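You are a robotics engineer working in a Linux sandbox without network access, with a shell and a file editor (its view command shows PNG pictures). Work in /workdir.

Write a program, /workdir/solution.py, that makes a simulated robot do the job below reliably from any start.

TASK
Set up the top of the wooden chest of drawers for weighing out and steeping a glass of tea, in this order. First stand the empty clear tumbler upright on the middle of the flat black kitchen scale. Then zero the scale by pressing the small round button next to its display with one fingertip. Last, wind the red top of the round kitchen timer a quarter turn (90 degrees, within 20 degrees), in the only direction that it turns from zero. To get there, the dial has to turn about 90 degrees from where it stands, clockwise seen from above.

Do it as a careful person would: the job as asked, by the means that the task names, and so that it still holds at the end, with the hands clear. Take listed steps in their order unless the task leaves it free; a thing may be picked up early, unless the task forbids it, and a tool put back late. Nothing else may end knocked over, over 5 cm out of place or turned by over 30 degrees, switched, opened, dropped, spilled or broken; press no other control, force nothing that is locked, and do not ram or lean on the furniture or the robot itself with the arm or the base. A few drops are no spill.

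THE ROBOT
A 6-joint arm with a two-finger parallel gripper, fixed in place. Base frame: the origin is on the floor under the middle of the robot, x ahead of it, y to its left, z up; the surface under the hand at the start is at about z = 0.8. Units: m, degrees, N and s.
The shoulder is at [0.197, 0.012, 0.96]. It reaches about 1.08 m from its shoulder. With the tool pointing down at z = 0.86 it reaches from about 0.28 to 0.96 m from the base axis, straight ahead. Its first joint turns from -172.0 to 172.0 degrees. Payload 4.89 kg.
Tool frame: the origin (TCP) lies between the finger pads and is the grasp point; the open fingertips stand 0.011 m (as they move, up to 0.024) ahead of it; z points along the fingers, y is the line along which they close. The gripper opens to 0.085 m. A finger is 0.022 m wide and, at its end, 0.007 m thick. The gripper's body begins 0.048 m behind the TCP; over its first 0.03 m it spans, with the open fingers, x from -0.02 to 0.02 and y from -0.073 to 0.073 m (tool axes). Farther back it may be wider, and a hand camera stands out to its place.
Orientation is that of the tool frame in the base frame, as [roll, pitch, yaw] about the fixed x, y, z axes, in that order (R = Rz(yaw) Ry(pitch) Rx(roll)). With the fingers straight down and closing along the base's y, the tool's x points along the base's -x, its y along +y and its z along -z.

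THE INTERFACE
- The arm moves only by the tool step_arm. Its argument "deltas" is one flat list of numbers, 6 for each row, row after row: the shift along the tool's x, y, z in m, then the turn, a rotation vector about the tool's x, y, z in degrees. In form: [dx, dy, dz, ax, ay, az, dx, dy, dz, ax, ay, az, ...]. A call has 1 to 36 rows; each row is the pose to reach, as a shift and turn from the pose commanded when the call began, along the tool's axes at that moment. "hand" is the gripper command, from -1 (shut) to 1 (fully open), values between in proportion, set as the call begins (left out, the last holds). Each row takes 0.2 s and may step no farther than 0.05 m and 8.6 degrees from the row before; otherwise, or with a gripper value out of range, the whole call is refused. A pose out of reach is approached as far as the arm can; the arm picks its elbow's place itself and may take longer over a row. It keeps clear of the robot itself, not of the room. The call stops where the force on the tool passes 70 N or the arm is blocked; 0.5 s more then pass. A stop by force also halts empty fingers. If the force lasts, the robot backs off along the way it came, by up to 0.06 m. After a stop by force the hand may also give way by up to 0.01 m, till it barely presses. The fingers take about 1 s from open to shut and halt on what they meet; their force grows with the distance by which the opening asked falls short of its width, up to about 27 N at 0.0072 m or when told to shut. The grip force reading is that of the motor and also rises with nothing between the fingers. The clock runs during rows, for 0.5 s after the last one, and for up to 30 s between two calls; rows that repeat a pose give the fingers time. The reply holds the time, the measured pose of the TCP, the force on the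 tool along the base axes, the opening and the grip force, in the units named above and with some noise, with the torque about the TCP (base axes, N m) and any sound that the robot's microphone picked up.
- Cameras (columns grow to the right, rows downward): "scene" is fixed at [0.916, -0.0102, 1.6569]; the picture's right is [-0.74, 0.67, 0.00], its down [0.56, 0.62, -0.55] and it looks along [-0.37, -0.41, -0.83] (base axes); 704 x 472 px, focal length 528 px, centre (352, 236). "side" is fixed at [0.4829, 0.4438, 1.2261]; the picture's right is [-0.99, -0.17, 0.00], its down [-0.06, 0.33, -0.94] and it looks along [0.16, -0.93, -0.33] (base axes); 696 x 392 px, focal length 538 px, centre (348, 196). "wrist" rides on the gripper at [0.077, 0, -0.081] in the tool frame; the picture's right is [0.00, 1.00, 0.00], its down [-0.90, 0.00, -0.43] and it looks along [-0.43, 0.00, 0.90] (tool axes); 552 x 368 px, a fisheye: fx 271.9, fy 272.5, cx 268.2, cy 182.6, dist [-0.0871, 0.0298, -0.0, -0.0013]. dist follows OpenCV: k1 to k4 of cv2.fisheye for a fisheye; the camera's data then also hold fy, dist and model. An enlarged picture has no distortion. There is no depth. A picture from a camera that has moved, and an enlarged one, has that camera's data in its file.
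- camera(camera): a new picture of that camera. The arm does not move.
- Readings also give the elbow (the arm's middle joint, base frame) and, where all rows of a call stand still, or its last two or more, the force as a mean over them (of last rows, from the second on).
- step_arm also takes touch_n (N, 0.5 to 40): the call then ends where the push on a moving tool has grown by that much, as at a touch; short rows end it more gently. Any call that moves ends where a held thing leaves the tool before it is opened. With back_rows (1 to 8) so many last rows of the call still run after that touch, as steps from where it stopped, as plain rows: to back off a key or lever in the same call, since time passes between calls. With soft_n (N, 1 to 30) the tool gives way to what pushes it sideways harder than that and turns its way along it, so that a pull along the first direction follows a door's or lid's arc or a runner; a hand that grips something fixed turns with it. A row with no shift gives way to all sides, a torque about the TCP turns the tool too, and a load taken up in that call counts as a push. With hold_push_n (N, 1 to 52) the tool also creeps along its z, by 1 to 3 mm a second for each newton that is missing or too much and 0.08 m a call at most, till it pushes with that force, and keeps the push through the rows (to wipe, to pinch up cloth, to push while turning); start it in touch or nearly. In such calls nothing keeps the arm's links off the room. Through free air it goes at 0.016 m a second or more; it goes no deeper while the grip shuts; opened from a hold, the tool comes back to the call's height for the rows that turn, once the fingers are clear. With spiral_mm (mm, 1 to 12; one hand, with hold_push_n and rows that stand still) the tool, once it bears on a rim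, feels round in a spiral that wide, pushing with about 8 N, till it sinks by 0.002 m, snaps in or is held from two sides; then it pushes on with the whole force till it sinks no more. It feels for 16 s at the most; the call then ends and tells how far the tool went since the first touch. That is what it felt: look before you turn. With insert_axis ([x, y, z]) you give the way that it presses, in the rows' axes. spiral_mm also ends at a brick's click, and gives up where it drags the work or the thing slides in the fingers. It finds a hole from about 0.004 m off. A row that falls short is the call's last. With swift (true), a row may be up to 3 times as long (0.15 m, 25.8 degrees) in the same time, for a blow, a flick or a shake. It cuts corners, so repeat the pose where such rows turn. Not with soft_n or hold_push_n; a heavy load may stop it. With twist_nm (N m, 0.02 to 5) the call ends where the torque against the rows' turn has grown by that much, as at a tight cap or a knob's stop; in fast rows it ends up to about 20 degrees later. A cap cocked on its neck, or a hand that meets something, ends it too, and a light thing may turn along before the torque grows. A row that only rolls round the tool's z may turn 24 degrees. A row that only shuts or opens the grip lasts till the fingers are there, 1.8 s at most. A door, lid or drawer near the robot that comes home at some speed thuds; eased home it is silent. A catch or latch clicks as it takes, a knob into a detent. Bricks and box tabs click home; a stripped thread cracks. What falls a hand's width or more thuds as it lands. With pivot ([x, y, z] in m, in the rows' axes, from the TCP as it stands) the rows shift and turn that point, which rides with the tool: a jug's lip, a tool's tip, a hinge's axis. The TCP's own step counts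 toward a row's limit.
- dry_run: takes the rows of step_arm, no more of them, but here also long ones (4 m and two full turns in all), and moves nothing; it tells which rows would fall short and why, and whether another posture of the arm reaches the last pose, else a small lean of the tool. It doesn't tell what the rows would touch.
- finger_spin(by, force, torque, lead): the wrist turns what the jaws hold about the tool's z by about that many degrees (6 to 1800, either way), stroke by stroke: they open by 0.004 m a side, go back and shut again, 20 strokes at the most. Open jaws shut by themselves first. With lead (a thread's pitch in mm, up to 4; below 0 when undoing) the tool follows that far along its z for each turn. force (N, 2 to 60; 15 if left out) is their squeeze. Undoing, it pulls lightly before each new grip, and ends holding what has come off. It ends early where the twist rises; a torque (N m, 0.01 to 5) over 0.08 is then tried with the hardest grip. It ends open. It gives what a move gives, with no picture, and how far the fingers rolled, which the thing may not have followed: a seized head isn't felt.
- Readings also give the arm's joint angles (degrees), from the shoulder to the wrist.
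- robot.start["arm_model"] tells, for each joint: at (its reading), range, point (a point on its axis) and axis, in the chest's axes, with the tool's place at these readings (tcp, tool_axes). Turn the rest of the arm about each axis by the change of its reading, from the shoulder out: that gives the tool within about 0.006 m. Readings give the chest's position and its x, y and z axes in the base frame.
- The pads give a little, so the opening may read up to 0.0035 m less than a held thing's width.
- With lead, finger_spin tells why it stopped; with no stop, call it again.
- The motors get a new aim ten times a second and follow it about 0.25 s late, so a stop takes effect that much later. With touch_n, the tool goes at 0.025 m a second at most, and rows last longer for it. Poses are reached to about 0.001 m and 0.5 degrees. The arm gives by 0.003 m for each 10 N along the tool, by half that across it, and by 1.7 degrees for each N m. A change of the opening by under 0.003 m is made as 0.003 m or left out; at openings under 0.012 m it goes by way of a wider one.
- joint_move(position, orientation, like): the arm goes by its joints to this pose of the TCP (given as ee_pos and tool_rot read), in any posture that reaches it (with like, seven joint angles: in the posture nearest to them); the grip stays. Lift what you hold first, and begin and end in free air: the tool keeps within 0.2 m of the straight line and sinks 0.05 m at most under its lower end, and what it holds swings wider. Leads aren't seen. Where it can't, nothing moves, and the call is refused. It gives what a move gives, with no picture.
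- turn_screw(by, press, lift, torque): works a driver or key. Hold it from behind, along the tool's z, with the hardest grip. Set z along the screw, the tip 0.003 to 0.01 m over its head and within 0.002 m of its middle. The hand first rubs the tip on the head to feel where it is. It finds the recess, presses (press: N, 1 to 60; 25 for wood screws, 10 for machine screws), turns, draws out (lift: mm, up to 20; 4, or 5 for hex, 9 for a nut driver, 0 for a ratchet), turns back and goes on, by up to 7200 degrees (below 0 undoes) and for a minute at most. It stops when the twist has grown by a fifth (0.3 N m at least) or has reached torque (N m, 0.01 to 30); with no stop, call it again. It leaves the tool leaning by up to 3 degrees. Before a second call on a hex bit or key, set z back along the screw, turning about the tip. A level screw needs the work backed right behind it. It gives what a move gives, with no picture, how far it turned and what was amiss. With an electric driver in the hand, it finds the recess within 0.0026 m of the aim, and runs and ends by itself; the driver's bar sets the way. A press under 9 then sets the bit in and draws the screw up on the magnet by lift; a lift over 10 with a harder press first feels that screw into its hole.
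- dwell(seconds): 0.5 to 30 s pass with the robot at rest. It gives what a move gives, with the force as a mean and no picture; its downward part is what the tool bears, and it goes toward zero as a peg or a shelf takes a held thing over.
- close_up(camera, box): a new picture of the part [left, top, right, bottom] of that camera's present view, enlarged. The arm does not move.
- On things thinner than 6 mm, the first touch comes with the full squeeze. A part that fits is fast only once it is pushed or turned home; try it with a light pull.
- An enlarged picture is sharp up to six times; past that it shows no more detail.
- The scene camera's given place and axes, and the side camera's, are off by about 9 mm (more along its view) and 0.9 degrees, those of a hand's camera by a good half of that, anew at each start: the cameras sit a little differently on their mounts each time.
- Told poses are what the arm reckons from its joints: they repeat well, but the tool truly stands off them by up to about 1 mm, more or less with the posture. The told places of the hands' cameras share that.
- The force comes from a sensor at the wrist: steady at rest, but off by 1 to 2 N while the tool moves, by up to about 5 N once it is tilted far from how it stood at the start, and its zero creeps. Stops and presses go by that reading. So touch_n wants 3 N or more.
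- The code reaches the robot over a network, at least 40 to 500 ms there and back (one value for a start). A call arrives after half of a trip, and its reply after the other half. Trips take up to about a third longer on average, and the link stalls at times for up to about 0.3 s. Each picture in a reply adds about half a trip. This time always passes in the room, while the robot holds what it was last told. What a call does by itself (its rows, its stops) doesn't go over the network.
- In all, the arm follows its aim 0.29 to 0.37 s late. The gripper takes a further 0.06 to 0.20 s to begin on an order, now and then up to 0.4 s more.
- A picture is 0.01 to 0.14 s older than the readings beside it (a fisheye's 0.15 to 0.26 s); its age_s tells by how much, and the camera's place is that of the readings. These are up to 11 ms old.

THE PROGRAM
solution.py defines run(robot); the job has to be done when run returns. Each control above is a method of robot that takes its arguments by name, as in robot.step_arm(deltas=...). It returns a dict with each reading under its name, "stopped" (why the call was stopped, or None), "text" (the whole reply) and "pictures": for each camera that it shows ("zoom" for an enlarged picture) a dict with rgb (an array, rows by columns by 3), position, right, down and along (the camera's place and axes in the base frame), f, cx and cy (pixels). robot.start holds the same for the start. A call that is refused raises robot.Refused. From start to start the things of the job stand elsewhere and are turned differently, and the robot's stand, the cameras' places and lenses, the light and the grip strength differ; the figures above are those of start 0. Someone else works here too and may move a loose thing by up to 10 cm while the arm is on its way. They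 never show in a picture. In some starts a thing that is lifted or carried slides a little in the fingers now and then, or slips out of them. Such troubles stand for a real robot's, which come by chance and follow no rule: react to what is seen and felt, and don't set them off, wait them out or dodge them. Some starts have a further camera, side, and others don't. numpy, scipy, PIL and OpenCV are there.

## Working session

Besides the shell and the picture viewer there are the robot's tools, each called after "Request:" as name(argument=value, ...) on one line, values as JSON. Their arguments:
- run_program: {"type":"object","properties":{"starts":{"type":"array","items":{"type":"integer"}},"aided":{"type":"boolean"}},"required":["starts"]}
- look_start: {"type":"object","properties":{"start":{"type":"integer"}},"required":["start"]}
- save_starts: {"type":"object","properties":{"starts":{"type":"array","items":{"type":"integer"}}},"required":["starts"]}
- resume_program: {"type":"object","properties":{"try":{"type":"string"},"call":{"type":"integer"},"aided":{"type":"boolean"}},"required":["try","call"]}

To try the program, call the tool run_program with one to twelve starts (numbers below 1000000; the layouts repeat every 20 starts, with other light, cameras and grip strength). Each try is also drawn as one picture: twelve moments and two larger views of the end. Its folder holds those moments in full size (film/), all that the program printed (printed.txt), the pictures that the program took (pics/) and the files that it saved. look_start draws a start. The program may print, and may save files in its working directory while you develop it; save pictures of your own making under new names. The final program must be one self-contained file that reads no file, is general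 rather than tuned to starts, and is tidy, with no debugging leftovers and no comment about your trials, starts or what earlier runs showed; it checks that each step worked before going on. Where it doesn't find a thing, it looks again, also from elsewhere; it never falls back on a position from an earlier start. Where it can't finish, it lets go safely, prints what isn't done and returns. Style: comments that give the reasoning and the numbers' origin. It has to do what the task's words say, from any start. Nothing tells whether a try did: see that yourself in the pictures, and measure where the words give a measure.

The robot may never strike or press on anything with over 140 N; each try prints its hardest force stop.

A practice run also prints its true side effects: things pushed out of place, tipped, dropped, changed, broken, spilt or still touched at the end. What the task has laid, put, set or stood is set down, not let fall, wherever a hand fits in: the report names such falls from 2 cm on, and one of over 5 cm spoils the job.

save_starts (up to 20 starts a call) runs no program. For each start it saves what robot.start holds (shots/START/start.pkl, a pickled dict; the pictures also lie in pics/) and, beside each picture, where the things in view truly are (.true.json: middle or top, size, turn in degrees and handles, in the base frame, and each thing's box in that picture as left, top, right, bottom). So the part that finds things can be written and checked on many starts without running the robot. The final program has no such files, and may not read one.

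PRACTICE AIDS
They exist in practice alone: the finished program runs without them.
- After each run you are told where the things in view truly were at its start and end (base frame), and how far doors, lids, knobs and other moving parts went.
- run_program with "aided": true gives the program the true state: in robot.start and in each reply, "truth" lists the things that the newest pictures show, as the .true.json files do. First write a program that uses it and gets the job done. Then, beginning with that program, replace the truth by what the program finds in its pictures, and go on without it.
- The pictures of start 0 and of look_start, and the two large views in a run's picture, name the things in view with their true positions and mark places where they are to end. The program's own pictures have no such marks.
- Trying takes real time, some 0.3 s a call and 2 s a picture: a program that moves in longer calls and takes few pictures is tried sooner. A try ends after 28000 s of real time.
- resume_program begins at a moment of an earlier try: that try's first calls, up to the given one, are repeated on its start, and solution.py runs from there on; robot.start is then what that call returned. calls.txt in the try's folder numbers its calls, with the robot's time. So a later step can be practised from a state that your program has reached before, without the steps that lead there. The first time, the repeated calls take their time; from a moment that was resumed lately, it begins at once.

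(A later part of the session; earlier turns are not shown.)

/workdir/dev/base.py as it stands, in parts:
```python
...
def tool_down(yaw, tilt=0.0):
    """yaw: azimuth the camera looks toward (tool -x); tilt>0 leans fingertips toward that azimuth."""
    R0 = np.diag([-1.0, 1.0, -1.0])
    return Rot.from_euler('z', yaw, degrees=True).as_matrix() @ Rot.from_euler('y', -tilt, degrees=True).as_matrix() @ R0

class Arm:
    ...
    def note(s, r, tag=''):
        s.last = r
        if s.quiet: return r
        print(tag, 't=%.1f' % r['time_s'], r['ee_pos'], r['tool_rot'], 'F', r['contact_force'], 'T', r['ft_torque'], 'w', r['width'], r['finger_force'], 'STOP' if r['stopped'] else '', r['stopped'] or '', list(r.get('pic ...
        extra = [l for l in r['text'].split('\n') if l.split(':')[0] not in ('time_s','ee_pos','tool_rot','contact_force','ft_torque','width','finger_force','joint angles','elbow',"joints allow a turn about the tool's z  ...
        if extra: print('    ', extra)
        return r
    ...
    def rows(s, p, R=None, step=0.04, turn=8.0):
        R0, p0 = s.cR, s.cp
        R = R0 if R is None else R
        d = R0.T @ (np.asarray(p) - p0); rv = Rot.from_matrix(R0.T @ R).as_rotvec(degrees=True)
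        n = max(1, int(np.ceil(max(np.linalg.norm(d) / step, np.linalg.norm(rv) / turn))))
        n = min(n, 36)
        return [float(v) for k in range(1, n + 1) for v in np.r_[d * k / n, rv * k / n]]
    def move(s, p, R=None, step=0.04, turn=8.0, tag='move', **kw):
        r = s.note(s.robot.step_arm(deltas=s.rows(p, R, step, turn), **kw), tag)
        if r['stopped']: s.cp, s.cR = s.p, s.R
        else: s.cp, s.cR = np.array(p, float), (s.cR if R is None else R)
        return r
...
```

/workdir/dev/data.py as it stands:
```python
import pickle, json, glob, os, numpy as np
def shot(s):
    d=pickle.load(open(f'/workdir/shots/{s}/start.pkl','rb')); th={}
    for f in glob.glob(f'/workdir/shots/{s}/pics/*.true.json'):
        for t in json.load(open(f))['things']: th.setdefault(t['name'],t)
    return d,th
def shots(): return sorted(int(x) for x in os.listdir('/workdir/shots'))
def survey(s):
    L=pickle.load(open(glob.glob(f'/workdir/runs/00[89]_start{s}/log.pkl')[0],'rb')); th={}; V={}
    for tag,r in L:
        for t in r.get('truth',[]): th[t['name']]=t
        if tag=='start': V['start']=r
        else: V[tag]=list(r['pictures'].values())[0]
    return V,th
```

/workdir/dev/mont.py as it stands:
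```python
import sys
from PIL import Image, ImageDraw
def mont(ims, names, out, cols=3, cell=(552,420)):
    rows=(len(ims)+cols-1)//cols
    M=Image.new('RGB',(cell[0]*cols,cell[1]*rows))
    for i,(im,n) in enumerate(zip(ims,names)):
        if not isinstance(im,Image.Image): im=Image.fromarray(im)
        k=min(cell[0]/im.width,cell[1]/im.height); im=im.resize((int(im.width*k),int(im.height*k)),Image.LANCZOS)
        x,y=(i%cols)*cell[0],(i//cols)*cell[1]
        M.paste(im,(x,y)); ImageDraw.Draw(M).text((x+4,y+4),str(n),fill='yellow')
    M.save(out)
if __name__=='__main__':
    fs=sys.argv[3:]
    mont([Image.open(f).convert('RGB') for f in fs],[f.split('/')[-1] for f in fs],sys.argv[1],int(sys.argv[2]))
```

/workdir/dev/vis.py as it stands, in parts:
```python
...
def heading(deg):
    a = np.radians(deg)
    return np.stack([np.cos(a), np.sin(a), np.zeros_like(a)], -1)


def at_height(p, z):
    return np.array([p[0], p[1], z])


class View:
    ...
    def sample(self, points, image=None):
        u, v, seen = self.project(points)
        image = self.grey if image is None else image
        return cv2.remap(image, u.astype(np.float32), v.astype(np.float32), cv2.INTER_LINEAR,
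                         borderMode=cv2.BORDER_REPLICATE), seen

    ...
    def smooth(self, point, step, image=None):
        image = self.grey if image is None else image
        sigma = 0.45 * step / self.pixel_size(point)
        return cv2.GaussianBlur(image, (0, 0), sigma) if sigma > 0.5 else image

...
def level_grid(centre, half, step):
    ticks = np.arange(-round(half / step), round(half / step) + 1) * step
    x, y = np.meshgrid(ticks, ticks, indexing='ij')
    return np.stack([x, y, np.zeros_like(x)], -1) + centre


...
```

View /workdir/pics/a.png

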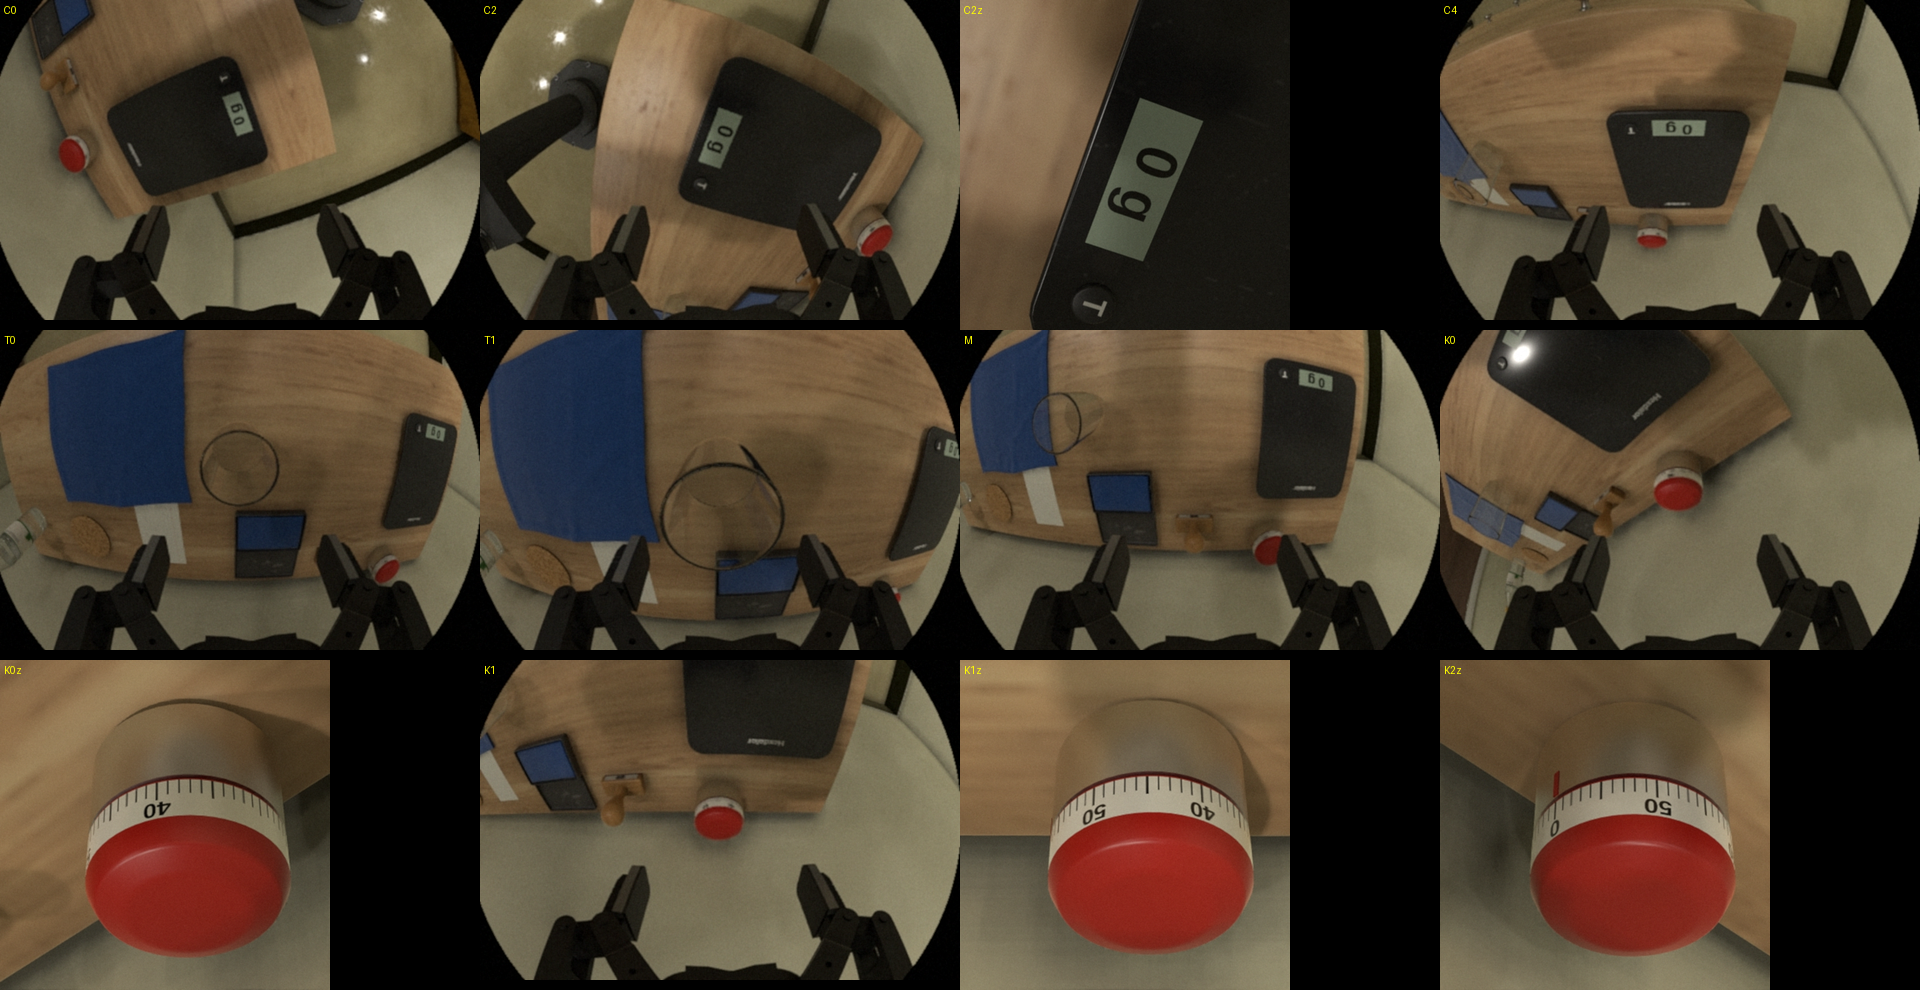

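```bash
cd /workdir; ls runs/003_start0/pics runs/004_start0/pics | grep -v json; cat dev/e2.py; python3 - <<'E'
import pickle,glob,numpy as np
for s in range(20,30):
    L=pickle.load(open(f'runs/008_start{s}/log.pkl','rb')); first={}; out=[]
    for tag,r in L:
        for t in r.get('truth',[]):
            c=np.array(t.get('centre',t.get('top')))
            if t['name'] in first and np.linalg.norm(c-first[t['name']])>0.003: out.append((tag,t['name'],(c-first[t['name']]).round(3).tolist()))
            first[t['name']]=c
    print(s,out, L[-1][1].get('time_s'))
E
```

```text
runs/003_start0/pics:
000_scene.png
000_side.png
000_wrist.png
004_wrist.png
006_wrist.png
010_wrist.png
011_zoom.png
017_wrist.png
024_wrist.png
030_wrist.png
034_wrist.png
035_zoom.png
038_wrist.png

runs/004_start0/pics:
000_scene.png
000_side.png
000_wrist.png
009_wrist.png
010_zoom.png
012_wrist.png
013_zoom.png
017_wrist.png
018_zoom.png
022_wrist.png
023_zoom.png
028_wrist.png
031_wrist.png
036_wrist.png
040_wrist.png
044_wrist.png
045_zoom.png
050_wrist.png
def run(robot):
    a = Arm(robot)
    T = truth(robot.start)
    g = np.array(T['tumbler']['centre']); pan = np.array(T['kitchen scale pan']['top']); dial = np.array(T['dial']['centre']); btn = np.array(T['kitchen scale tare button']['centre'])
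    sc = robot.start['pictures']['scene']; sd = robot.start['pictures']['side']
    R = tool_down(-45)
    a.move([g[0], g[1], 1.0], R)
    a.move([g[0], g[1], 0.915], R)
    a.pic('wrist', 'pre')
    a.move([g[0], g[1], 0.872], R, step=0.005, touch_n=4)
    a.pic('wrist', 'in')
    a.hand(0.0)
    a.note(robot.dwell(seconds=0.5))
    r = a.pic('wrist', 'held'); print(truth(r)['tumbler'])
    a.zoom('side', box_at(sd, g + [0, 0, 0.04], 70), 'side')
    a.move([g[0], g[1], 0.872 + 0.03], R, step=0.01)
    a.note(robot.dwell(seconds=0.5))
    a.move([pan[0], pan[1], 0.872 + 0.03], R, step=0.02)
    a.note(robot.dwell(seconds=0.5))
    r = a.pic('wrist', 'held2'); print(truth(r)['tumbler'])
    a.move([pan[0], pan[1], 0.872 + 0.012], R, step=0.002, touch_n=3)
    a.note(robot.dwell(seconds=0.5))
    a.hand(0.085)
    a.note(robot.dwell(seconds=0.5))
    a.move([pan[0], pan[1], 0.95], R, step=0.01)
    r = a.pic('wrist', 'placed'); print(truth(r)['tumbler'])
    # button: fingers in line with the scale's long side, outer finger off the scale
    a.move([pan[0], pan[1], 1.0], R)
    a.hand(0.04)
    R = tool_down(-45)
    a.move([btn[0], btn[1], 1.0], R)
    tip = np.array([0, 0.0235, 0.02])
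    p = btn + [0, 0, 0.002] - R @ tip
    a.move(p + [0, 0, 0.02], R)
    r = a.pic('wrist', 'b0')
    a.move(p - [0, 0, 0.006], R, step=0.001, touch_n=5)
    a.note(robot.dwell(seconds=0.5))
    r = a.pic('wrist', 'b1'); print(truth(r).get('kitchen scale tare button'))
    a.zoom('side', box_at(sd, btn + [0, 0, 0.03], 50), 'side')
    a.move(p + [0, 0, 0.15], R)
    a.note(robot.dwell(seconds=0.5))
    r = a.pic('wrist', 'b2')
    a.save()
20 [] None
21 [] None
22 [] None
23 [] None
24 [] None
25 [] None
26 [] None
27 [] None
28 [] None
29 [] None
```

```bash
cd /workdir; python3 dev/mont.py pics/a.png 3 runs/003_start0/pics/{010,017,024,030,038}_wrist.png runs/003_start0/pics/035_zoom.png; cat runs/003_start0/printed.txt | cut -c1-220
```

```text
move t=3.9 [0.5883, -0.3055, 1.0002] [179.9, 0.2, 135.0] F [-0.3, -0.6, 0.3] T [0.04, -0.03, 0.01] w 0.0853 0.1   []
move t=6.1 [0.5891, -0.3046, 0.9146] [179.9, 0.0, 135.0] F [-0.2, 0.3, 0.1] T [-0.07, -0.03, -0.01] w 0.0853 0.1   []
move t=8.9 [0.5896, -0.3049, 0.8726] [179.9, -0.1, 135.0] F [0.3, 0.0, 0.2] T [-0.03, 0.04, 0.01] w 0.0853 0.1   []
hand t=11.1 [0.5894, -0.3052, 0.873] [-179.7, 0.0, 135.0] F [-0.3, 0.2, 2.7] T [-0.15, 0.13, 0.01] w 0.0772 27.1   []
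     ['mean force: [-0.16, 0.0, 2.29]']
 t=12.3 [0.5894, -0.3052, 0.873] [-179.7, 0.0, 135.0] F [-0.3, -0.2, 2.8] T [-0.11, 0.13, 0.01] w 0.0772 26.5   []
     ['mean force: [-0.24, -0.04, 2.82]']
{'name': 'tumbler', 'centre': [0.589, -0.305, 0.846], 'size': [0.08, 0.078, 0.092], 'yaw': -71.0, 'tilt': 0, 'foot_top_z': [0.8, 0.892]}
move t=14.1 [0.5888, -0.3047, 0.9016] [-180.0, 0.0, 135.0] F [-0.2, 0.3, -3.1] T [-0.07, -0.03, -0.01] w 0.0772 26.8   []
 t=15.3 [0.5888, -0.3047, 0.9014] [-180.0, 0.0, 135.0] F [-0.1, -0.1, -3.1] T [0.0, -0.03, -0.02] w 0.0772 26.2   []
     ['mean force: [0.07, -0.01, -3.08]']
move t=17.9 [0.7534, -0.2308, 0.9016] [-180.0, -0.1, 135.0] F [-0.4, 0.2, -2.2] T [-0.04, -0.07, 0.0] w 0.0772 26.8   []
 t=19.1 [0.7531, -0.2312, 0.902] [-180.0, 0.0, 135.0] F [0.1, -0.3, -2.7] T [0.02, 0.0, -0.01] w 0.0772 26.6   []
     ['mean force: [-0.12, -0.35, -2.49]']
{'name': 'tumbler', 'centre': [0.753, -0.23, 0.875], 'size': [0.08, 0.078, 0.092], 'yaw': -71.0, 'tilt': 0, 'foot_top_z': [0.828, 0.921]}
move t=21.6 [0.753, -0.2312, 0.8914] [-180.0, -0.1, 135.0] F [0.2, 0.1, -2.0] T [-0.05, 0.04, -0.01] w 0.0772 26.6 STOP stopped in row 8: the force on the tool changed by as much as was asked; the commanded pose now lies
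     ["stopped in row 8: the force on the tool changed by as much as was asked; the commanded pose now lies on the row's line, as far along as the tool got"]
 t=22.7 [0.753, -0.2312, 0.8915] [-180.0, 0.0, 135.0] F [0.3, 0.0, -2.2] T [-0.04, 0.06, -0.01] w 0.0772 26.1   []
     ['mean force: [0.12, -0.14, -2.31]']
hand t=24.1 [0.753, -0.2313, 0.8916] [-180.0, 0.0, 135.0] F [0.3, -0.2, 0.3] T [-0.01, 0.06, -0.02] w 0.0853 0.1   []
     ['mean force: [0.08, -0.1, -0.49]']
 t=25.2 [0.753, -0.2312, 0.8915] [-180.0, 0.0, 135.0] F [-0.1, 0.0, 0.4] T [-0.05, 0.01, -0.02] w 0.0853 0.1   []
     ['mean force: [0.05, -0.14, 0.33]']
move t=27.4 [0.7531, -0.2311, 0.9502] [-180.0, 0.0, 135.0] F [0.3, -0.1, -0.1] T [0.0, 0.06, 0.0] w 0.0853 0.1   []
{'name': 'tumbler', 'centre': [0.753, -0.23, 0.864], 'size': [0.08, 0.078, 0.092], 'yaw': -71.0, 'tilt': 0, 'foot_top_z': [0.818, 0.91]}
move t=28.9 [0.7528, -0.2311, 0.9995] [-180.0, 0.0, 135.0] F [-0.2, 0.2, -0.3] T [-0.04, -0.05, -0.01] w 0.0853 0.1   []
hand t=30.4 [0.7529, -0.2312, 0.9995] [-180.0, 0.0, 135.0] F [-0.2, 0.1, -0.8] T [-0.04, -0.05, -0.01] w 0.0403 0.0   []
     ['mean force: [-0.2, 0.01, -0.47]']
move t=31.8 [0.6402, -0.1973, 1.0006] [179.9, 0.1, 135.0] F [-0.1, 0.0, 0.0] T [-0.01, 0.0, -0.01] w 0.0403 0.1   []
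move t=33.4 [0.6248, -0.2132, 0.8605] [180.0, -0.4, 135.0] F [0.2, 0.2, 0.4] T [-0.06, 0.01, 0.0] w 0.0403 0.1   []
move t=39.1 [0.6244, -0.2135, 0.8418] [179.9, 0.2, 135.0] F [0.5, 0.3, 2.8] T [-0.06, 0.05, -0.02] w 0.0403 0.3 STOP stopped in row 24: the force on the tool changed by as much as was asked; the commanded pose now lies o
     ['heard: click', "stopped in row 24: the force on the tool changed by as much as was asked; the commanded pose now lies on the row's line, as far along as the tool got"]
 t=40.2 [0.6244, -0.2134, 0.8419] [179.9, 0.2, 135.0] F [0.3, -0.4, 2.5] T [0.04, 0.03, -0.01] w 0.0403 0.1   []
     ['mean force: [0.25, -0.28, 2.37]']
{'name': 'kitchen scale tare button', 'centre': [0.641, -0.197, 0.818], 'handles': [[0.641, -0.197, 0.819]], 'moves': 'slides', 'axis': [0.0, 0.0, -1.0], 'now': 0.0015, 'shut_open': [0.0, 0.002]}
move t=42.4 [0.6248, -0.2135, 0.9906] [180.0, 0.0, 135.1] F [0.0, 0.0, 0.2] T [-0.02, 0.02, -0.02] w 0.0403 0.0   []
 t=43.5 [0.6249, -0.2136, 0.9904] [179.9, -0.1, 135.1] F [0.2, 0.0, 0.1] T [-0.04, 0.05, -0.02] w 0.0403 0.1   []
     ['mean force: [0.15, 0.04, 0.3]']
```

View /workdir/pics/a.png

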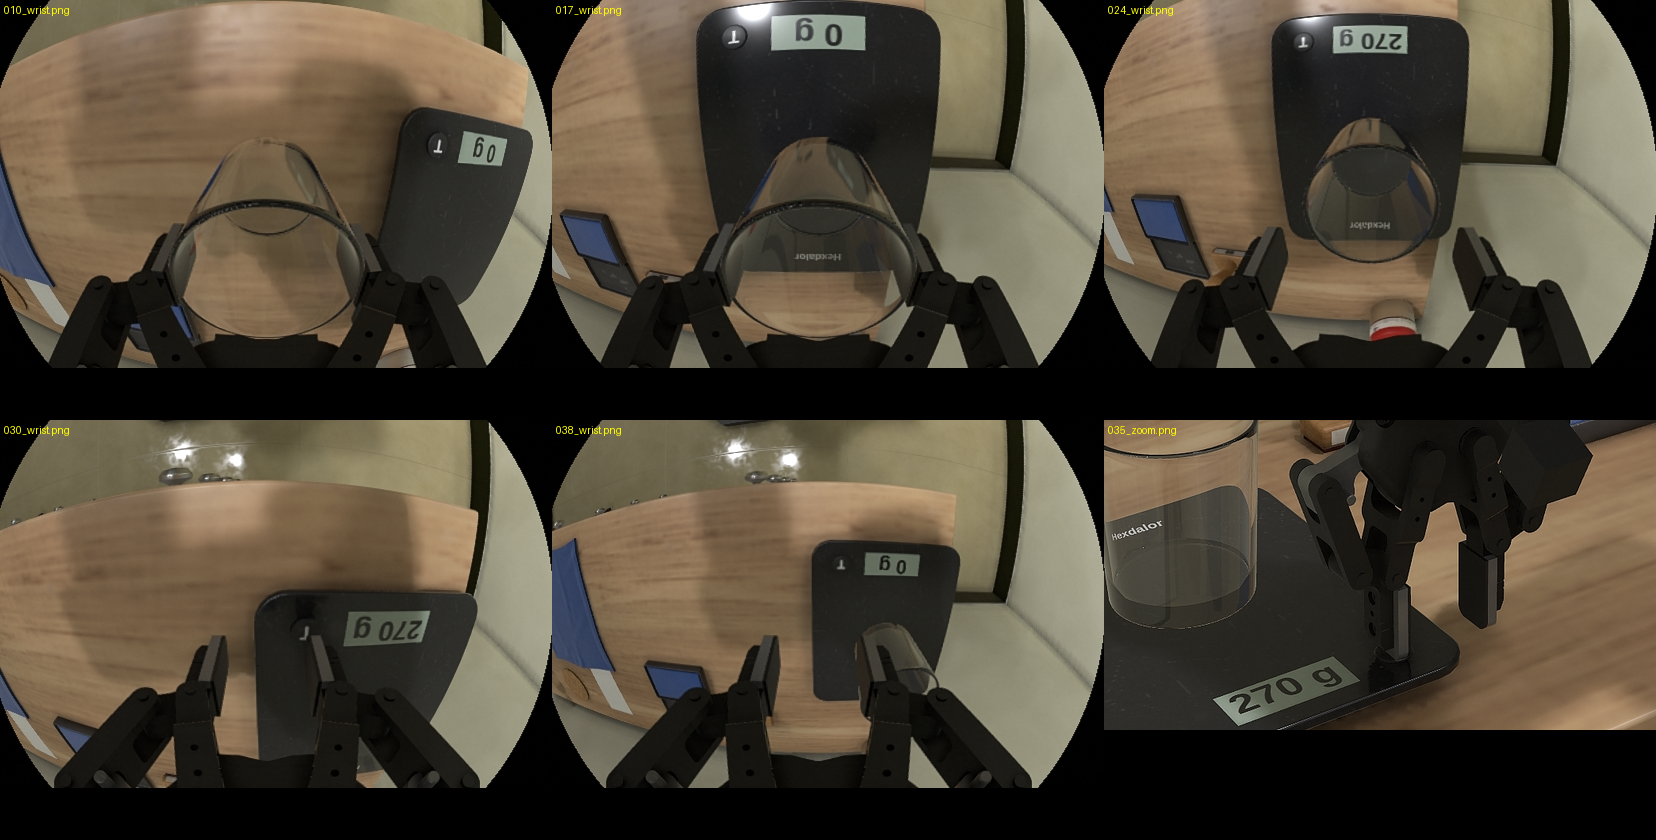

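```bash
cd /workdir; python3 dev/t2.py; cat dev/t3.py; cat > dev/t7.py <<'E'
import sys, time; sys.path.insert(0,'dev')
from data import *; from vis import *
def warmth(rgb):
    r,g,b=np.moveaxis(rgb,-1,0); return (r-g)/(r+g+20)
def spot_edge(view):
    step=0.004; near=view.aim(0.8); grid=level_grid(near,0.65,step)
    w,seen=view.sample(grid,view.smooth(near,step,warmth(view.rgb)))
    gx,gy=np.gradient(cv2.GaussianBlur(w,(0,0),1.2)); sl=(gx+1j*gy)*ndimage.binary_erosion(seen,iterations=3)
    sl=sl/(np.abs(sl)+0.01); keep=np.abs(sl)>0.3; P=grid[keep]; sl=sl[keep]
    best=(0,)
    az=np.degrees(np.arctan2(near[1],near[0]))
    for a in np.round(az)+np.arange(-80,81):
        n=heading(a); v=-(sl.real*n[0]+sl.imag*n[1]); v=np.clip(v,0,1)**3
        h=np.bincount(np.round((P@n+2)/step).astype(int),v)*step
        if h.max()>best[0]: best=(h.max(),a,h.argmax()*step-2)
    return best
for s in shots():
    d,th=shot(s); o=f'{s} '
    for c in d['pictures']:
        t=time.time(); b=spot_edge(View(d['pictures'][c])); o+=f'| {c} {b[0]:.2f} {b[1]:.0f} {b[2]:.3f} '
    print(o, 'timer %.3f'%(np.array(th['dial']['centre'])@heading(-45.)), '%.2fs'%(time.time()-t))
E
python3 dev/t7.py
```

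```text
20 [0.83, 0.81, 0.8, 0.81, 0.77] t [1.22 1.9  0.21] r [0.09 0.14 0.07] z 818.2 yaw 135.09 half [12.33 30.56] rel u,v 104.7 -0.2 rms 0.12
21 [0.83, 0.81, 0.79, 0.8, 0.76] t [ 2.26  2.13 -0.9 ] r [-0.05  0.13  0.  ] z 818.6 yaw 134.58 half [12.29 30.3 ] rel u,v 103.8 -0.7 rms 0.16
22 [0.8, 0.8, 0.77, 0.75, 0.76] t [-6.26 -3.27 -6.85] r [ 0.13 -0.11 -0.02] z 818.9 yaw 135.03 half [12.37 30.27] rel u,v 105.2 0.5 rms 0.16
23 [0.83, 0.82, 0.79, 0.81, 0.77] t [-4.98  2.89  0.47] r [-0.07  0.3   0.17] z 818.9 yaw 134.96 half [12.37 30.58] rel u,v 102.1 -1.0 rms 0.14
24 [0.84, 0.83, 0.81, 0.81, 0.76] t [1.04 0.91 2.71] r [-0.41 -0.22 -0.08] z 818.9 yaw 135.08 half [12.45 30.5 ] rel u,v 105.4 0.8 rms 0.15
25 [0.82, 0.83, 0.78, 0.79, 0.76] t [8.05 0.02 3.23] r [0.09 0.   0.12] z 818.4 yaw 134.89 half [12.46 30.62] rel u,v 103.5 -0.6 rms 0.16
26 [0.8, 0.78, 0.73, 0.75, 0.71] t [ 2.26  2.12 -6.54] r [-0.02  0.63  0.34] z 818.6 yaw 135.28 half [12.52 30.46] rel u,v 103.7 -0.5 rms 0.19
27 [0.76, 0.72, 0.65, 0.66, 0.65] t [-4.19 -1.98 -7.15] r [-0.06  0.02  0.07] z 818.3 yaw 134.74 half [11.99 29.65] rel u,v 103.8 0.4 rms 0.14
28 [0.79, 0.81, 0.77, 0.73, 0.69] t [-0.21 -0.1  -2.49] r [-0.28 -0.54 -0.23] z 817.4 yaw 134.55 half [12.19 30.04] rel u,v 105.3 0.7 rms 0.17
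29 [0.82, 0.83, 0.81, 0.78, 0.78] t [-2.59 -1.34 -3.49] r [-0.04 -0.41 -0.12] z 818.7 yaw 134.70 half [12.29 30.38] rel u,v 104.8 0.7 rms 0.16
import sys, time; sys.path.insert(0,'dev')
from data import *; from vis import *
np.set_printoptions(precision=2,suppress=True,linewidth=200)
for s in range(20,30):
    V,th=survey(s)
    pan=np.array(th['kitchen scale pan']['top']); c=pan+0.018*heading(135.)
    for k in ['C2','C3']:
        v=View(V[k]); b=spot_scale(v,c,0.05); pose=np.r_[b[1],b[2]]
        a=display_corners(v,pose); z=display_corners(View(V[k+'z']),pose)
        if a is None or z is None: print(s,k,'fail',a is None,z is None); continue
        u1,v1,_=v.project(a); u2,v2,_=v.project(z)
        print(s,k,'du',(u2-u1),'dv',(v2-v1),'at',u1.mean().round(),v1.mean().round(),'dpos',(V[k]['position']-V[k+'z']['position'])*1000,V[k+'z']['f'],V[k+'z']['cx'],V[k+'z']['cy'],V[k+'z']['rgb'].shape[:2])
0 | scene 0.28 -45 0.968 | wrist 0.32 -45 0.544 | side 0.16 -45 0.924  timer 0.932 0.04s
1 | scene 0.29 -46 0.896 | wrist 0.25 -45 0.900 | side 0.16 -45 0.912  timer 0.810 0.03s
2 | scene 0.15 -45 0.908 | wrist 0.17 45 0.460 | side 0.44 -39 0.392  timer 0.870 0.03s
3 | scene 0.29 -45 0.916 | wrist 0.20 -45 0.908 | side 0.15 -24 0.212  timer 0.875 0.04s
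4 | scene 0.32 -45 0.844 | wrist 0.19 -43 0.436 | side 0.25 -9 0.196  timer 0.767 0.03s
5 | scene 0.26 -45 0.916 | wrist 0.14 45 0.452 | side 0.24 -45 0.868  timer 0.739 0.04s
6 | scene 0.29 -47 0.884 | wrist 0.10 45 0.492 | side 0.08 -51 0.700  timer 0.710 0.02s
7 | scene 0.30 -45 0.892 | wrist 0.23 -45 0.912 | side 0.19 -14 0.208  timer 0.882 0.03s
8 | scene 0.36 -45 0.924 | wrist 0.15 45 0.500 | side 0.18 -45 0.908  timer 0.837 0.03s
9 | scene 0.14 -45 0.896 | wrist 0.12 42 0.480 | side 0.43 -37 0.312  timer 0.782 0.04s
10 | scene 0.29 -43 0.872 | wrist 0.15 -45 0.848 | side 0.21 -45 0.444  timer 0.808 0.04s
11 | scene 0.25 -45 0.960 | wrist 0.22 -45 0.956 | side 0.25 -45 0.960  timer 0.908 0.05s
12 | scene 0.10 45 0.344 | wrist 0.09 -45 0.852 | side 0.35 -45 0.836  timer 0.789 0.04s
13 | scene 0.35 -45 0.868 | wrist 0.26 -45 0.868 | side 0.11 -24 0.184  timer 0.725 0.03s
14 | scene 0.31 -45 0.908 | wrist 0.08 45 0.448 | side 0.29 -45 0.892  timer 0.850 0.05s
15 | scene 0.22 -45 0.904 | wrist 0.13 -45 0.912 | side 0.18 -45 0.888  timer 0.781 0.04s
16 | scene 0.39 -45 0.896 | wrist 0.20 -47 0.500 | side 0.23 -45 0.892  timer 0.754 0.04s
17 | scene 0.31 -45 0.960 | wrist 0.12 45 0.436 | side 0.19 -45 0.960  timer 0.843 0.04s
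18 | scene 0.24 -45 0.904 | wrist 0.20 -45 0.912 | side 0.11 -20 0.204  timer 0.725 0.03s
19 | scene 0.24 -45 0.860 | wrist 0.13 45 0.492 | side 0.16 -43 0.076  timer 0.775 0.04s
40 | scene 0.34 -45 0.976 | wrist 0.19 -45 0.968 | side 0.11 -45 0.528  timer 0.932 0.03s
41 | scene 0.22 -45 0.908 | wrist 0.17 45 0.400 | side 0.38 -45 0.900  timer 0.810 0.05s
42 | scene 0.18 -46 0.920 | wrist 0.10 45 0.448 | side 0.26 -45 0.892  timer 0.870 0.04s
43 | scene 0.27 -45 0.916 | wrist 0.11 -47 0.900 | side 0.23 -45 0.912  timer 0.875 0.04s
44 | scene 0.24 -43 0.860 | wrist 0.23 -45 0.856 | side 0.21 -45 0.428  timer 0.767 0.04s
45 | scene 0.28 -45 0.904 | wrist 0.15 45 0.452 | side 0.10 -23 0.156  timer 0.739 0.03s
46 | scene 0.38 -45 0.888 | wrist 0.26 -45 0.496 | side 0.34 -45 0.896  timer 0.710 0.05s
47 | scene 0.14 -45 0.892 | wrist 0.10 45 0.276 | side 0.24 -45 0.912  timer 0.883 0.05s
48 | scene 0.29 -45 0.908 | wrist 0.24 -45 0.496 | side 0.27 -45 0.892  timer 0.837 0.05s
49 | scene 0.35 -45 0.916 | wrist 0.27 -45 0.916 | side 0.44 -35 0.256  timer 0.782 0.04s
50 | scene 0.30 -45 0.888 | wrist 0.26 -45 0.860 | side 0.24 -45 0.840  timer 0.808 0.04s
51 | scene 0.28 -45 0.928 | wrist 0.22 -45 0.536 | side 0.18 -45 0.964  timer 0.908 0.03s
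52 | scene 0.38 -45 0.864 | wrist 0.18 -45 0.868 | side 0.13 -23 0.216  timer 0.789 0.03s
53 | scene 0.25 -44 0.876 | wrist 0.25 -45 0.440 | side 0.18 -40 0.060  timer 0.725 0.04s
54 | scene 0.26 -45 0.920 | wrist 0.20 45 0.448 | side 0.17 -45 0.900  timer 0.850 0.03s
55 | scene 0.26 -45 0.908 | wrist 0.13 -45 0.892 | side 0.23 -45 0.904  timer 0.781 0.05s
56 | scene 0.26 -45 0.884 | wrist 0.13 45 0.444 | side 0.15 -45 0.888  timer 0.754 0.03s
57 | scene 0.18 5 0.284 | wrist 0.10 -45 0.968 | side 0.35 -45 0.960  timer 0.843 0.05s
58 | scene 0.16 45 0.452 | wrist 0.09 45 0.232 | side 0.22 -45 0.908  timer 0.725 0.05s
59 | scene 0.36 -45 0.840 | wrist 0.18 -45 0.856 | side 0.28 7 0.000  timer 0.774 0.03s
```

```bash
cd /workdir; cat > dev/t7.py <<'E'
import sys, time; sys.path.insert(0,'dev')
from data import *; from vis import *
def warmth(rgb):
    r,g,b=np.moveaxis(rgb,-1,0); return (r-g)/(r+g+20)
def spot_edge(view,near):
    step=0.005; grid=level_grid(near,0.8,step)
    w,seen=view.sample(grid,view.smooth(near,step,warmth(view.rgb)))
    gx,gy=np.gradient(cv2.GaussianBlur(w,(0,0),1.5)); sl=(gx+1j*gy)*ndimage.binary_erosion(seen,iterations=4)
    keep=np.abs(sl)>0.003; P=grid[keep]-near; sl=sl[keep]; sl=sl/(np.abs(sl)); 
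    best=(0,0,0)
    az=np.degrees(np.arctan2(near[1],near[0]))
    for a in np.round(az)+np.arange(-80,81):
        n=heading(a); v=-(sl.real*n[0]+sl.imag*n[1]); d=P@n; ok=(v>0.95)&(d>0.05)&(d<0.6)
        h=np.bincount(np.round(d[ok]/step).astype(int),minlength=3)*step; h=ndimage.gaussian_filter1d(h,1.0)
        if h.max()>best[0]: best=(h.max(),a,h.argmax()*step+near@n)
    return best
for s in shots():
    d,th=shot(s); o=f'{s} '; near=np.array(th['kitchen scale']['centre']); near[2]=0.8
    for c in d['pictures']:
        t=time.time(); b=spot_edge(View(d['pictures'][c]),near); o+=f'| {c} {b[0]:.2f} {b[1]:.0f} {b[2]:.3f} '
    print(o, 'timer %.3f'%(np.array(th['dial']['centre'])@heading(-45.)), '%.2fs'%(time.time()-t))
E
python3 dev/t7.py
```

```text
Traceback (most recent call last):
  File "/workdir/dev/t7.py", line 18, in <module>
    d,th=shot(s); o=f'{s} '; near=np.array(th['kitchen scale']['centre']); near[2]=0.8
                                           ~~^^^^^^^^^^^^^^^^^
KeyError: 'kitchen scale'
```

```bash
cd /workdir; sed -i "s/near=np.array(th\['kitchen scale'\]\['centre'\])/near=np.array(th['kitchen scale pan']['top'])+0.018*heading(135.)/" dev/t7.py; python3 dev/t7.py
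```

```text
0 | scene 0.82 -45 0.963 | wrist 0.39 -46 0.956 | side 0.79 -45 0.923  timer 0.932 0.03s
1 | scene 0.93 -47 0.899 | wrist 0.78 -45 0.898 | side 0.49 -45 0.918  timer 0.810 0.02s
2 | scene 0.40 45 0.450 | wrist 0.46 48 0.424 | side 0.73 -45 0.925  timer 0.870 0.02s
3 | scene 0.86 -45 0.911 | wrist 0.57 -45 0.906 | side 0.35 -39 0.897  timer 0.875 0.02s
4 | scene 0.84 -45 0.844 | wrist 0.62 -45 0.849 | side 0.36 -45 0.849  timer 0.767 0.02s
5 | scene 0.91 -45 0.918 | wrist 0.56 45 0.445 | side 0.80 -46 0.872  timer 0.739 0.02s
6 | scene 0.90 -46 0.884 | wrist 0.57 52 0.427 | side 0.41 -45 0.901  timer 0.710 0.02s
7 | scene 0.84 -45 0.893 | wrist 0.63 -45 0.913 | side 0.36 -45 0.918  timer 0.882 0.02s
8 | scene 0.95 -45 0.928 | wrist 0.69 43 0.524 | side 0.44 -45 0.913  timer 0.837 0.02s
9 | scene 0.33 44 0.470 | wrist 0.47 47 0.426 | side 0.73 -45 0.929  timer 0.782 0.02s
10 | scene 0.82 -44 0.871 | wrist 0.52 -45 0.850 | side 0.76 -45 0.855  timer 0.808 0.02s
11 | scene 0.84 -47 0.962 | wrist 0.75 -45 0.959 | side 0.84 -45 0.959  timer 0.908 0.02s
12 | scene 0.56 43 0.525 | wrist 0.40 46 0.635 | side 0.84 -45 0.838  timer 0.789 0.02s
13 | scene 0.83 -45 0.868 | wrist 0.68 -45 0.868 | side 0.34 -45 0.838  timer 0.725 0.02s
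14 | scene 0.68 -45 0.903 | wrist 0.49 46 0.604 | side 0.93 -45 0.898  timer 0.850 0.02s
15 | scene 0.52 -45 0.917 | wrist 0.53 40 0.461 | side 0.79 -45 0.887  timer 0.781 0.02s
16 | scene 0.94 -45 0.898 | wrist 0.68 -45 0.913 | side 0.92 -45 0.903  timer 0.754 0.02s
17 | scene 0.82 -46 0.951 | wrist 0.49 43 0.676 | side 0.78 -45 0.968  timer 0.843 0.02s
18 | scene 0.75 -45 0.908 | wrist 0.63 -45 0.913 | side 0.27 -41 0.929  timer 0.725 0.02s
19 | scene 0.58 -45 0.857 | wrist 0.68 45 0.500 | side 0.57 -45 0.847  timer 0.775 0.02s
40 | scene 0.78 -45 0.973 | wrist 0.54 -45 0.968 | side 0.71 -45 0.943  timer 0.932 0.02s
41 | scene 0.66 45 0.406 | wrist 0.63 45 0.406 | side 0.97 -45 0.898  timer 0.810 0.02s
42 | scene 0.45 -45 0.925 | wrist 0.42 48 0.419 | side 0.73 -45 0.890  timer 0.870 0.02s
43 | scene 0.69 -45 0.911 | wrist 0.45 -45 0.901 | side 0.85 -45 0.906  timer 0.875 0.02s
44 | scene 0.63 -43 0.862 | wrist 0.49 45 0.505 | side 0.78 -45 0.839  timer 0.767 0.02s
45 | scene 0.77 -45 0.898 | wrist 0.72 42 0.490 | side 0.35 -45 0.888  timer 0.739 0.02s
46 | scene 0.99 -45 0.891 | wrist 0.57 -46 0.919 | side 1.02 -45 0.896  timer 0.710 0.02s
47 | scene 0.56 45 0.503 | wrist 0.49 45 0.628 | side 0.79 -46 0.906  timer 0.883 0.02s
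48 | scene 0.96 -45 0.903 | wrist 0.51 -45 0.908 | side 0.79 -45 0.898  timer 0.837 0.02s
49 | scene 0.82 -45 0.919 | wrist 0.87 -46 0.908 | side 0.78 -47 0.877  timer 0.782 0.02s
50 | scene 0.77 -44 0.891 | wrist 0.60 -45 0.855 | side 0.84 -45 0.840  timer 0.808 0.02s
51 | scene 0.85 -45 0.929 | wrist 0.55 -45 0.979 | side 0.49 -45 0.964  timer 0.908 0.02s
52 | scene 0.91 -45 0.868 | wrist 0.58 -45 0.868 | side 0.36 -48 0.842  timer 0.789 0.02s
53 | scene 0.73 -45 0.872 | wrist 0.73 -45 0.867 | side 0.47 -45 0.842  timer 0.725 0.02s
54 | scene 0.74 -46 0.917 | wrist 0.50 38 0.534 | side 0.50 -45 0.903  timer 0.850 0.02s
55 | scene 0.59 46 0.405 | wrist 0.45 -45 0.887 | side 0.78 -45 0.912  timer 0.781 0.02s
56 | scene 0.62 -44 0.889 | wrist 0.56 45 0.445 | side 0.44 -44 0.899  timer 0.754 0.02s
57 | scene 0.33 44 0.535 | wrist 0.46 45 0.620 | side 0.87 -45 0.963  timer 0.843 0.02s
58 | scene 0.74 45 0.500 | wrist 0.45 39 0.504 | side 0.84 -45 0.913  timer 0.725 0.02s
59 | scene 0.92 -45 0.842 | wrist 0.57 45 0.505 | side 0.41 -45 0.857  timer 0.774 0.02s
```

```bash
cd /workdir; cat > dev/t8.py <<'E'
import sys, time; sys.path.insert(0,'dev')
from data import *; from vis import *; from mont import mont
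cal=pickle.load(open('dev/cal.pkl','rb')); ims=[]; names=[]
for s in range(20,30):
    V,th=survey(s); v=View(V['M'],cal[s][:6])
    g=np.array(th['tumbler']['centre']); pan=np.array(th['kitchen scale pan']['top']); m=at_height((g+pan)/2,0.84)
    G=level_grid(m,0.25,0.003); rgb,seen=v.sample(G,v.smooth(m,0.006,v.rgb))
    L=np.log(rgb+6); c=np.stack([L[...,0]-L[...,1],L[...,1]-L[...,2]],-1)
    near=np.linalg.norm(G-m,axis=-1)<0.15; warm=near&(c[...,0]>0.12)
    med=np.median(c[warm],axis=0); d=np.linalg.norm(c-med,axis=-1)
    ims+= [np.clip(rgb*1.3,0,255).astype(np.uint8), np.dstack([np.clip(d/0.3*255,0,255),255*(d>0.15),255*(d>0.1)]).astype(np.uint8)]; names+=[s,str(med.round(2))]
mont(ims,names,'pics/a.png',6,(300,300))
for s in shots():
    d,th=shot(s); a=View(d['pictures']['scene']).aim(0.8); p=d['ee_pos']; print(s,a[:2].round(2),np.round(p,2),d['tool_rot'][2],end=' | ')
E
python3 dev/t8.py
```

```text
0 [ 0.53 -0.43] [ 0.24 -0.52  1.05] -180.0 | 1 [ 0.42 -0.56] [ 0.48 -0.37  1.12] -180.0 | 2 [ 0.68 -0.15] [ 0.57 -0.16  1.06] 180.0 | 3 [ 0.54 -0.48] [ 0.39 -0.38  1.06] -179.9 | 4 [ 0.44 -0.39] [ 0.29 -0.39  1.03] 180.0 | 5 [ 0.4  -0.21] [0.56 0.11 1.11] -180.0 | 6 [ 0.41 -0.36] [0.52 0.21 1.07] 180.0 | 7 [ 0.54 -0.38] [ 0.44 -0.41  1.03] -180.0 | 8 [ 0.5  -0.35] [ 0.49 -0.16  1.08] -180.0 | 9 [0.62 0.05] [0.56 0.07 1.11] -179.9 | 10 [ 0.44 -0.3 ] [ 0.53 -0.18  1.12] 180.0 | 11 [ 0.5  -0.32] [ 0.32 -0.41  1.1 ] -179.9 | 12 [0.63 0.02] [ 0.57 -0.01  1.11] -179.9 | 13 [ 0.38 -0.26] [ 0.49 -0.32  1.06] -180.0 | 14 [ 0.73 -0.13] [0.53 0.02 1.08] -179.9 | 15 [ 0.57 -0.15] [ 0.41 -0.16  1.09] -179.9 | 16 [ 0.42 -0.35] [ 0.31 -0.41  1.05] 180.0 | 17 [ 0.49 -0.27] [0.53 0.1  1.09] -179.9 | 18 [ 0.41 -0.34] [ 0.51 -0.36  1.05] -180.0 | 19 [ 0.62 -0.09] [0.6  0.21 1.06] 180.0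 | 40 [ 0.6  -0.38] [ 0.55 -0.27  1.11] 180.0 | 41 [ 0.65 -0.13] [0.55 0.11 1.1 ] -179.9 | 42 [ 0.66 -0.2 ] [0.57 0.01 1.06] -179.9 | 43 [ 0.56 -0.46] [ 0.43 -0.33  1.02] 180.0 | 44 [ 0.44 -0.34] [ 0.62 -0.14  1.09] -180.0 | 45 [ 0.46 -0.24] [ 0.42 -0.1   1.06] -179.9 | 46 [ 0.53 -0.42] [ 0.27 -0.41  1.03] -180.0 | 47 [ 0.7  -0.07] [0.56 0.05 1.07] 179.9 | 48 [ 0.49 -0.3 ] [ 0.36 -0.27  1.07] -179.9 | 49 [ 0.38 -0.34] [ 0.37 -0.52  1.11] 180.0 | 50 [ 0.45 -0.3 ] [ 0.52 -0.33  1.06] -180.0 | 51 [ 0.59 -0.43] [ 0.28 -0.48  1.03] -180.0 | 52 [ 0.48 -0.29] [ 0.44 -0.37  1.02] 180.0 | 53 [ 0.31 -0.42] [ 0.18 -0.4   1.08] -179.9 | 54 [ 0.58 -0.56] [ 0.49 -0.2   1.12] -179.9 | 55 [ 0.55 -0.16] [ 0.56 -0.08  1.12] -179.9 | 56 [ 0.61 -0.17] [ 0.63 -0.05  1.06] -180.0 | 57 [0.7  0.05] [ 0.56 -0.04  1.11] 180.0 | 58 [ 0.59 -0.06] [0.59 0.01 1.03] -180.0 | 59 [ 0.46 -0.35] [ 0.59 -0.22  1.03] -179.9 | 
```

View /workdir/pics/a.png

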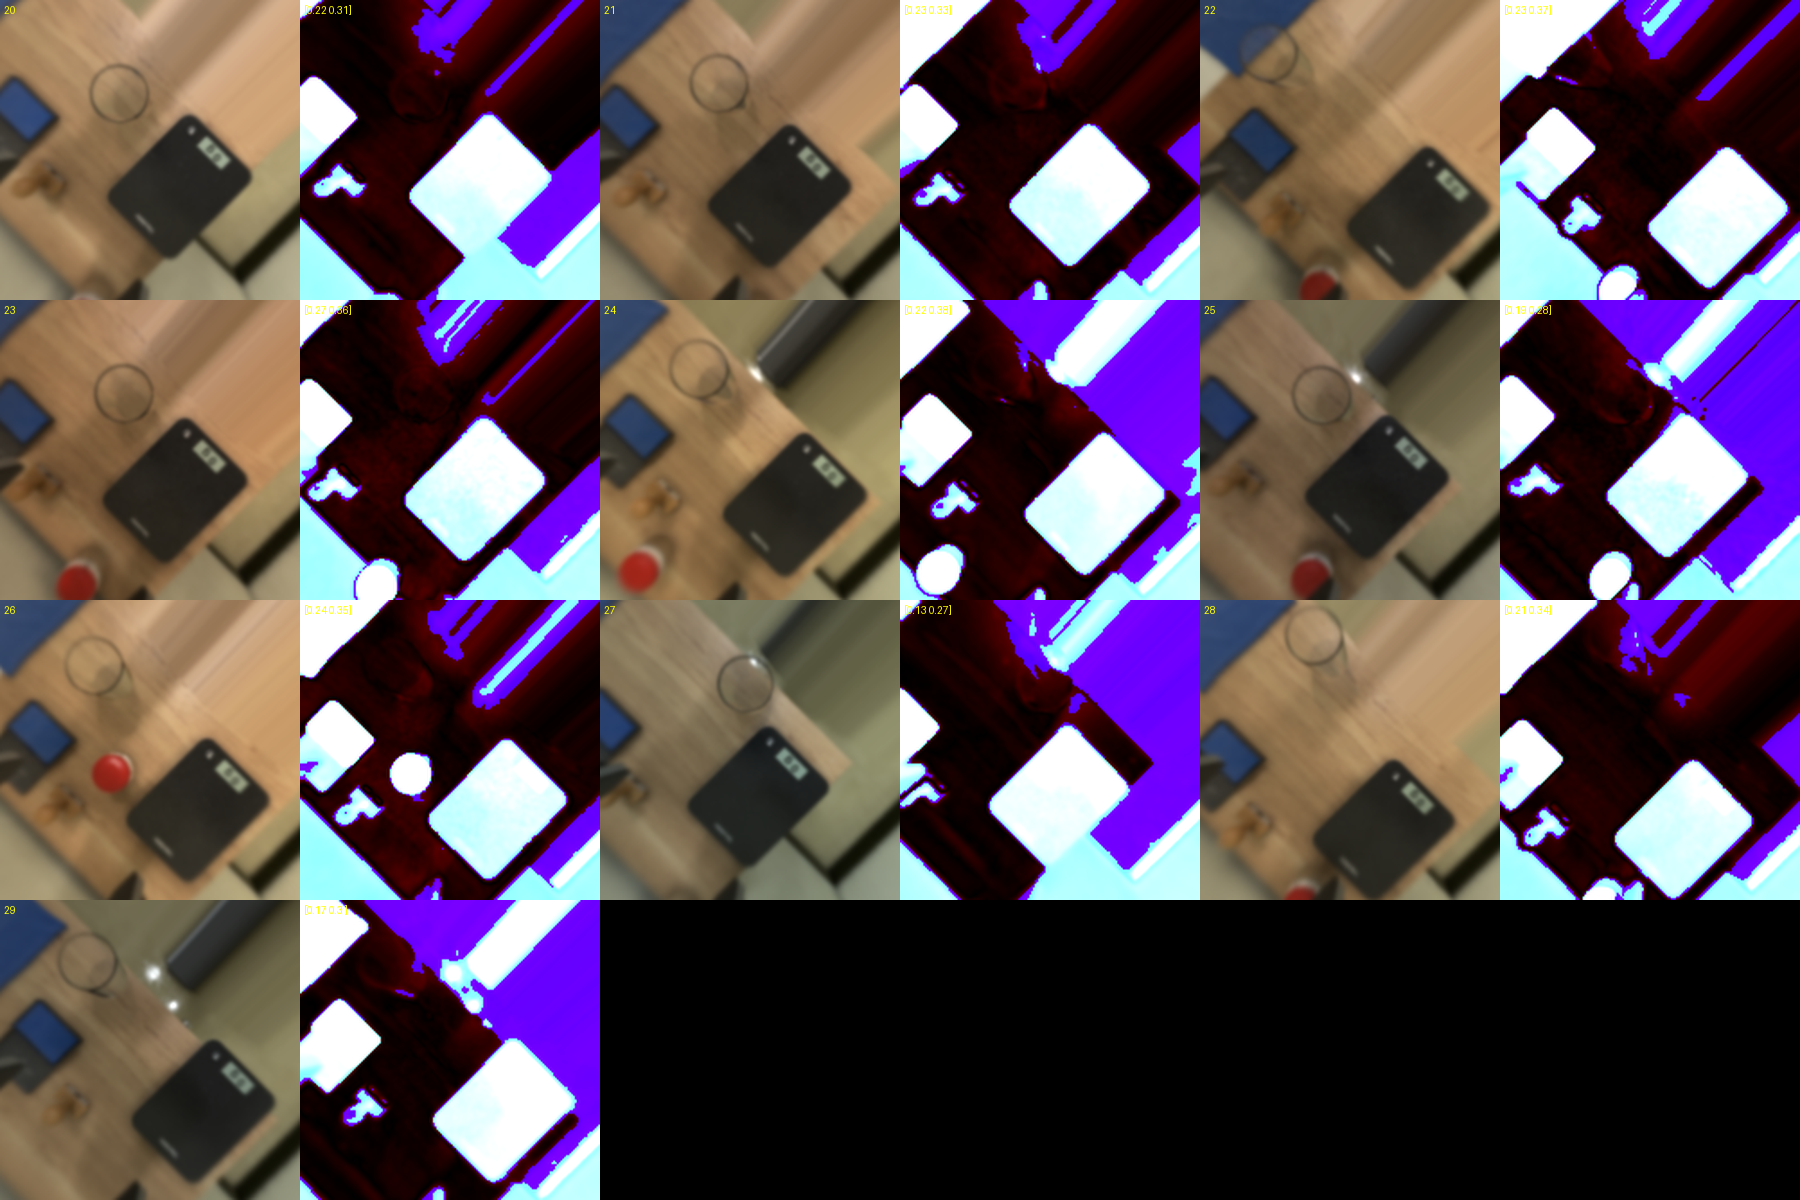

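```bash
cd /workdir; cat > dev/e8.py <<'E'
def run(robot):
    a = Arm(robot)
    a.move([0.6, -0.3, 1.05], tool_down(-45))
    for p, R in (([0.8, -0.3, 0.9], tool_down(-45)), ([0.94, -0.376, 0.86], tool_down(-45)), ([0.94, -0.376, 0.86], tool_down(-45, 20))):
        r = robot.dry_run(deltas=a.rows(p, R, 10, 1000)); print({k: v for k, v in r.items()})
    a.move([0.5, 0.3, 1.2], tool_down(0))
    a.move([0.93, 0.45, 1.2], tool_down(0))
    a.note(robot.step_arm(deltas=[0.02, 0, 0, 0, 0, 0]))
    a.note(robot.step_arm(deltas=[0.02, 0, 0, 0, 0, 0]))
    print(robot.start.keys(), robot.start['pictures']['wrist'].keys(), robot.start['pictures']['wrist']['along'], robot.start['pictures']['wrist']['position'])
E
cat dev/base.py dev/e8.py > solution.py
```

```text
(no output)
```

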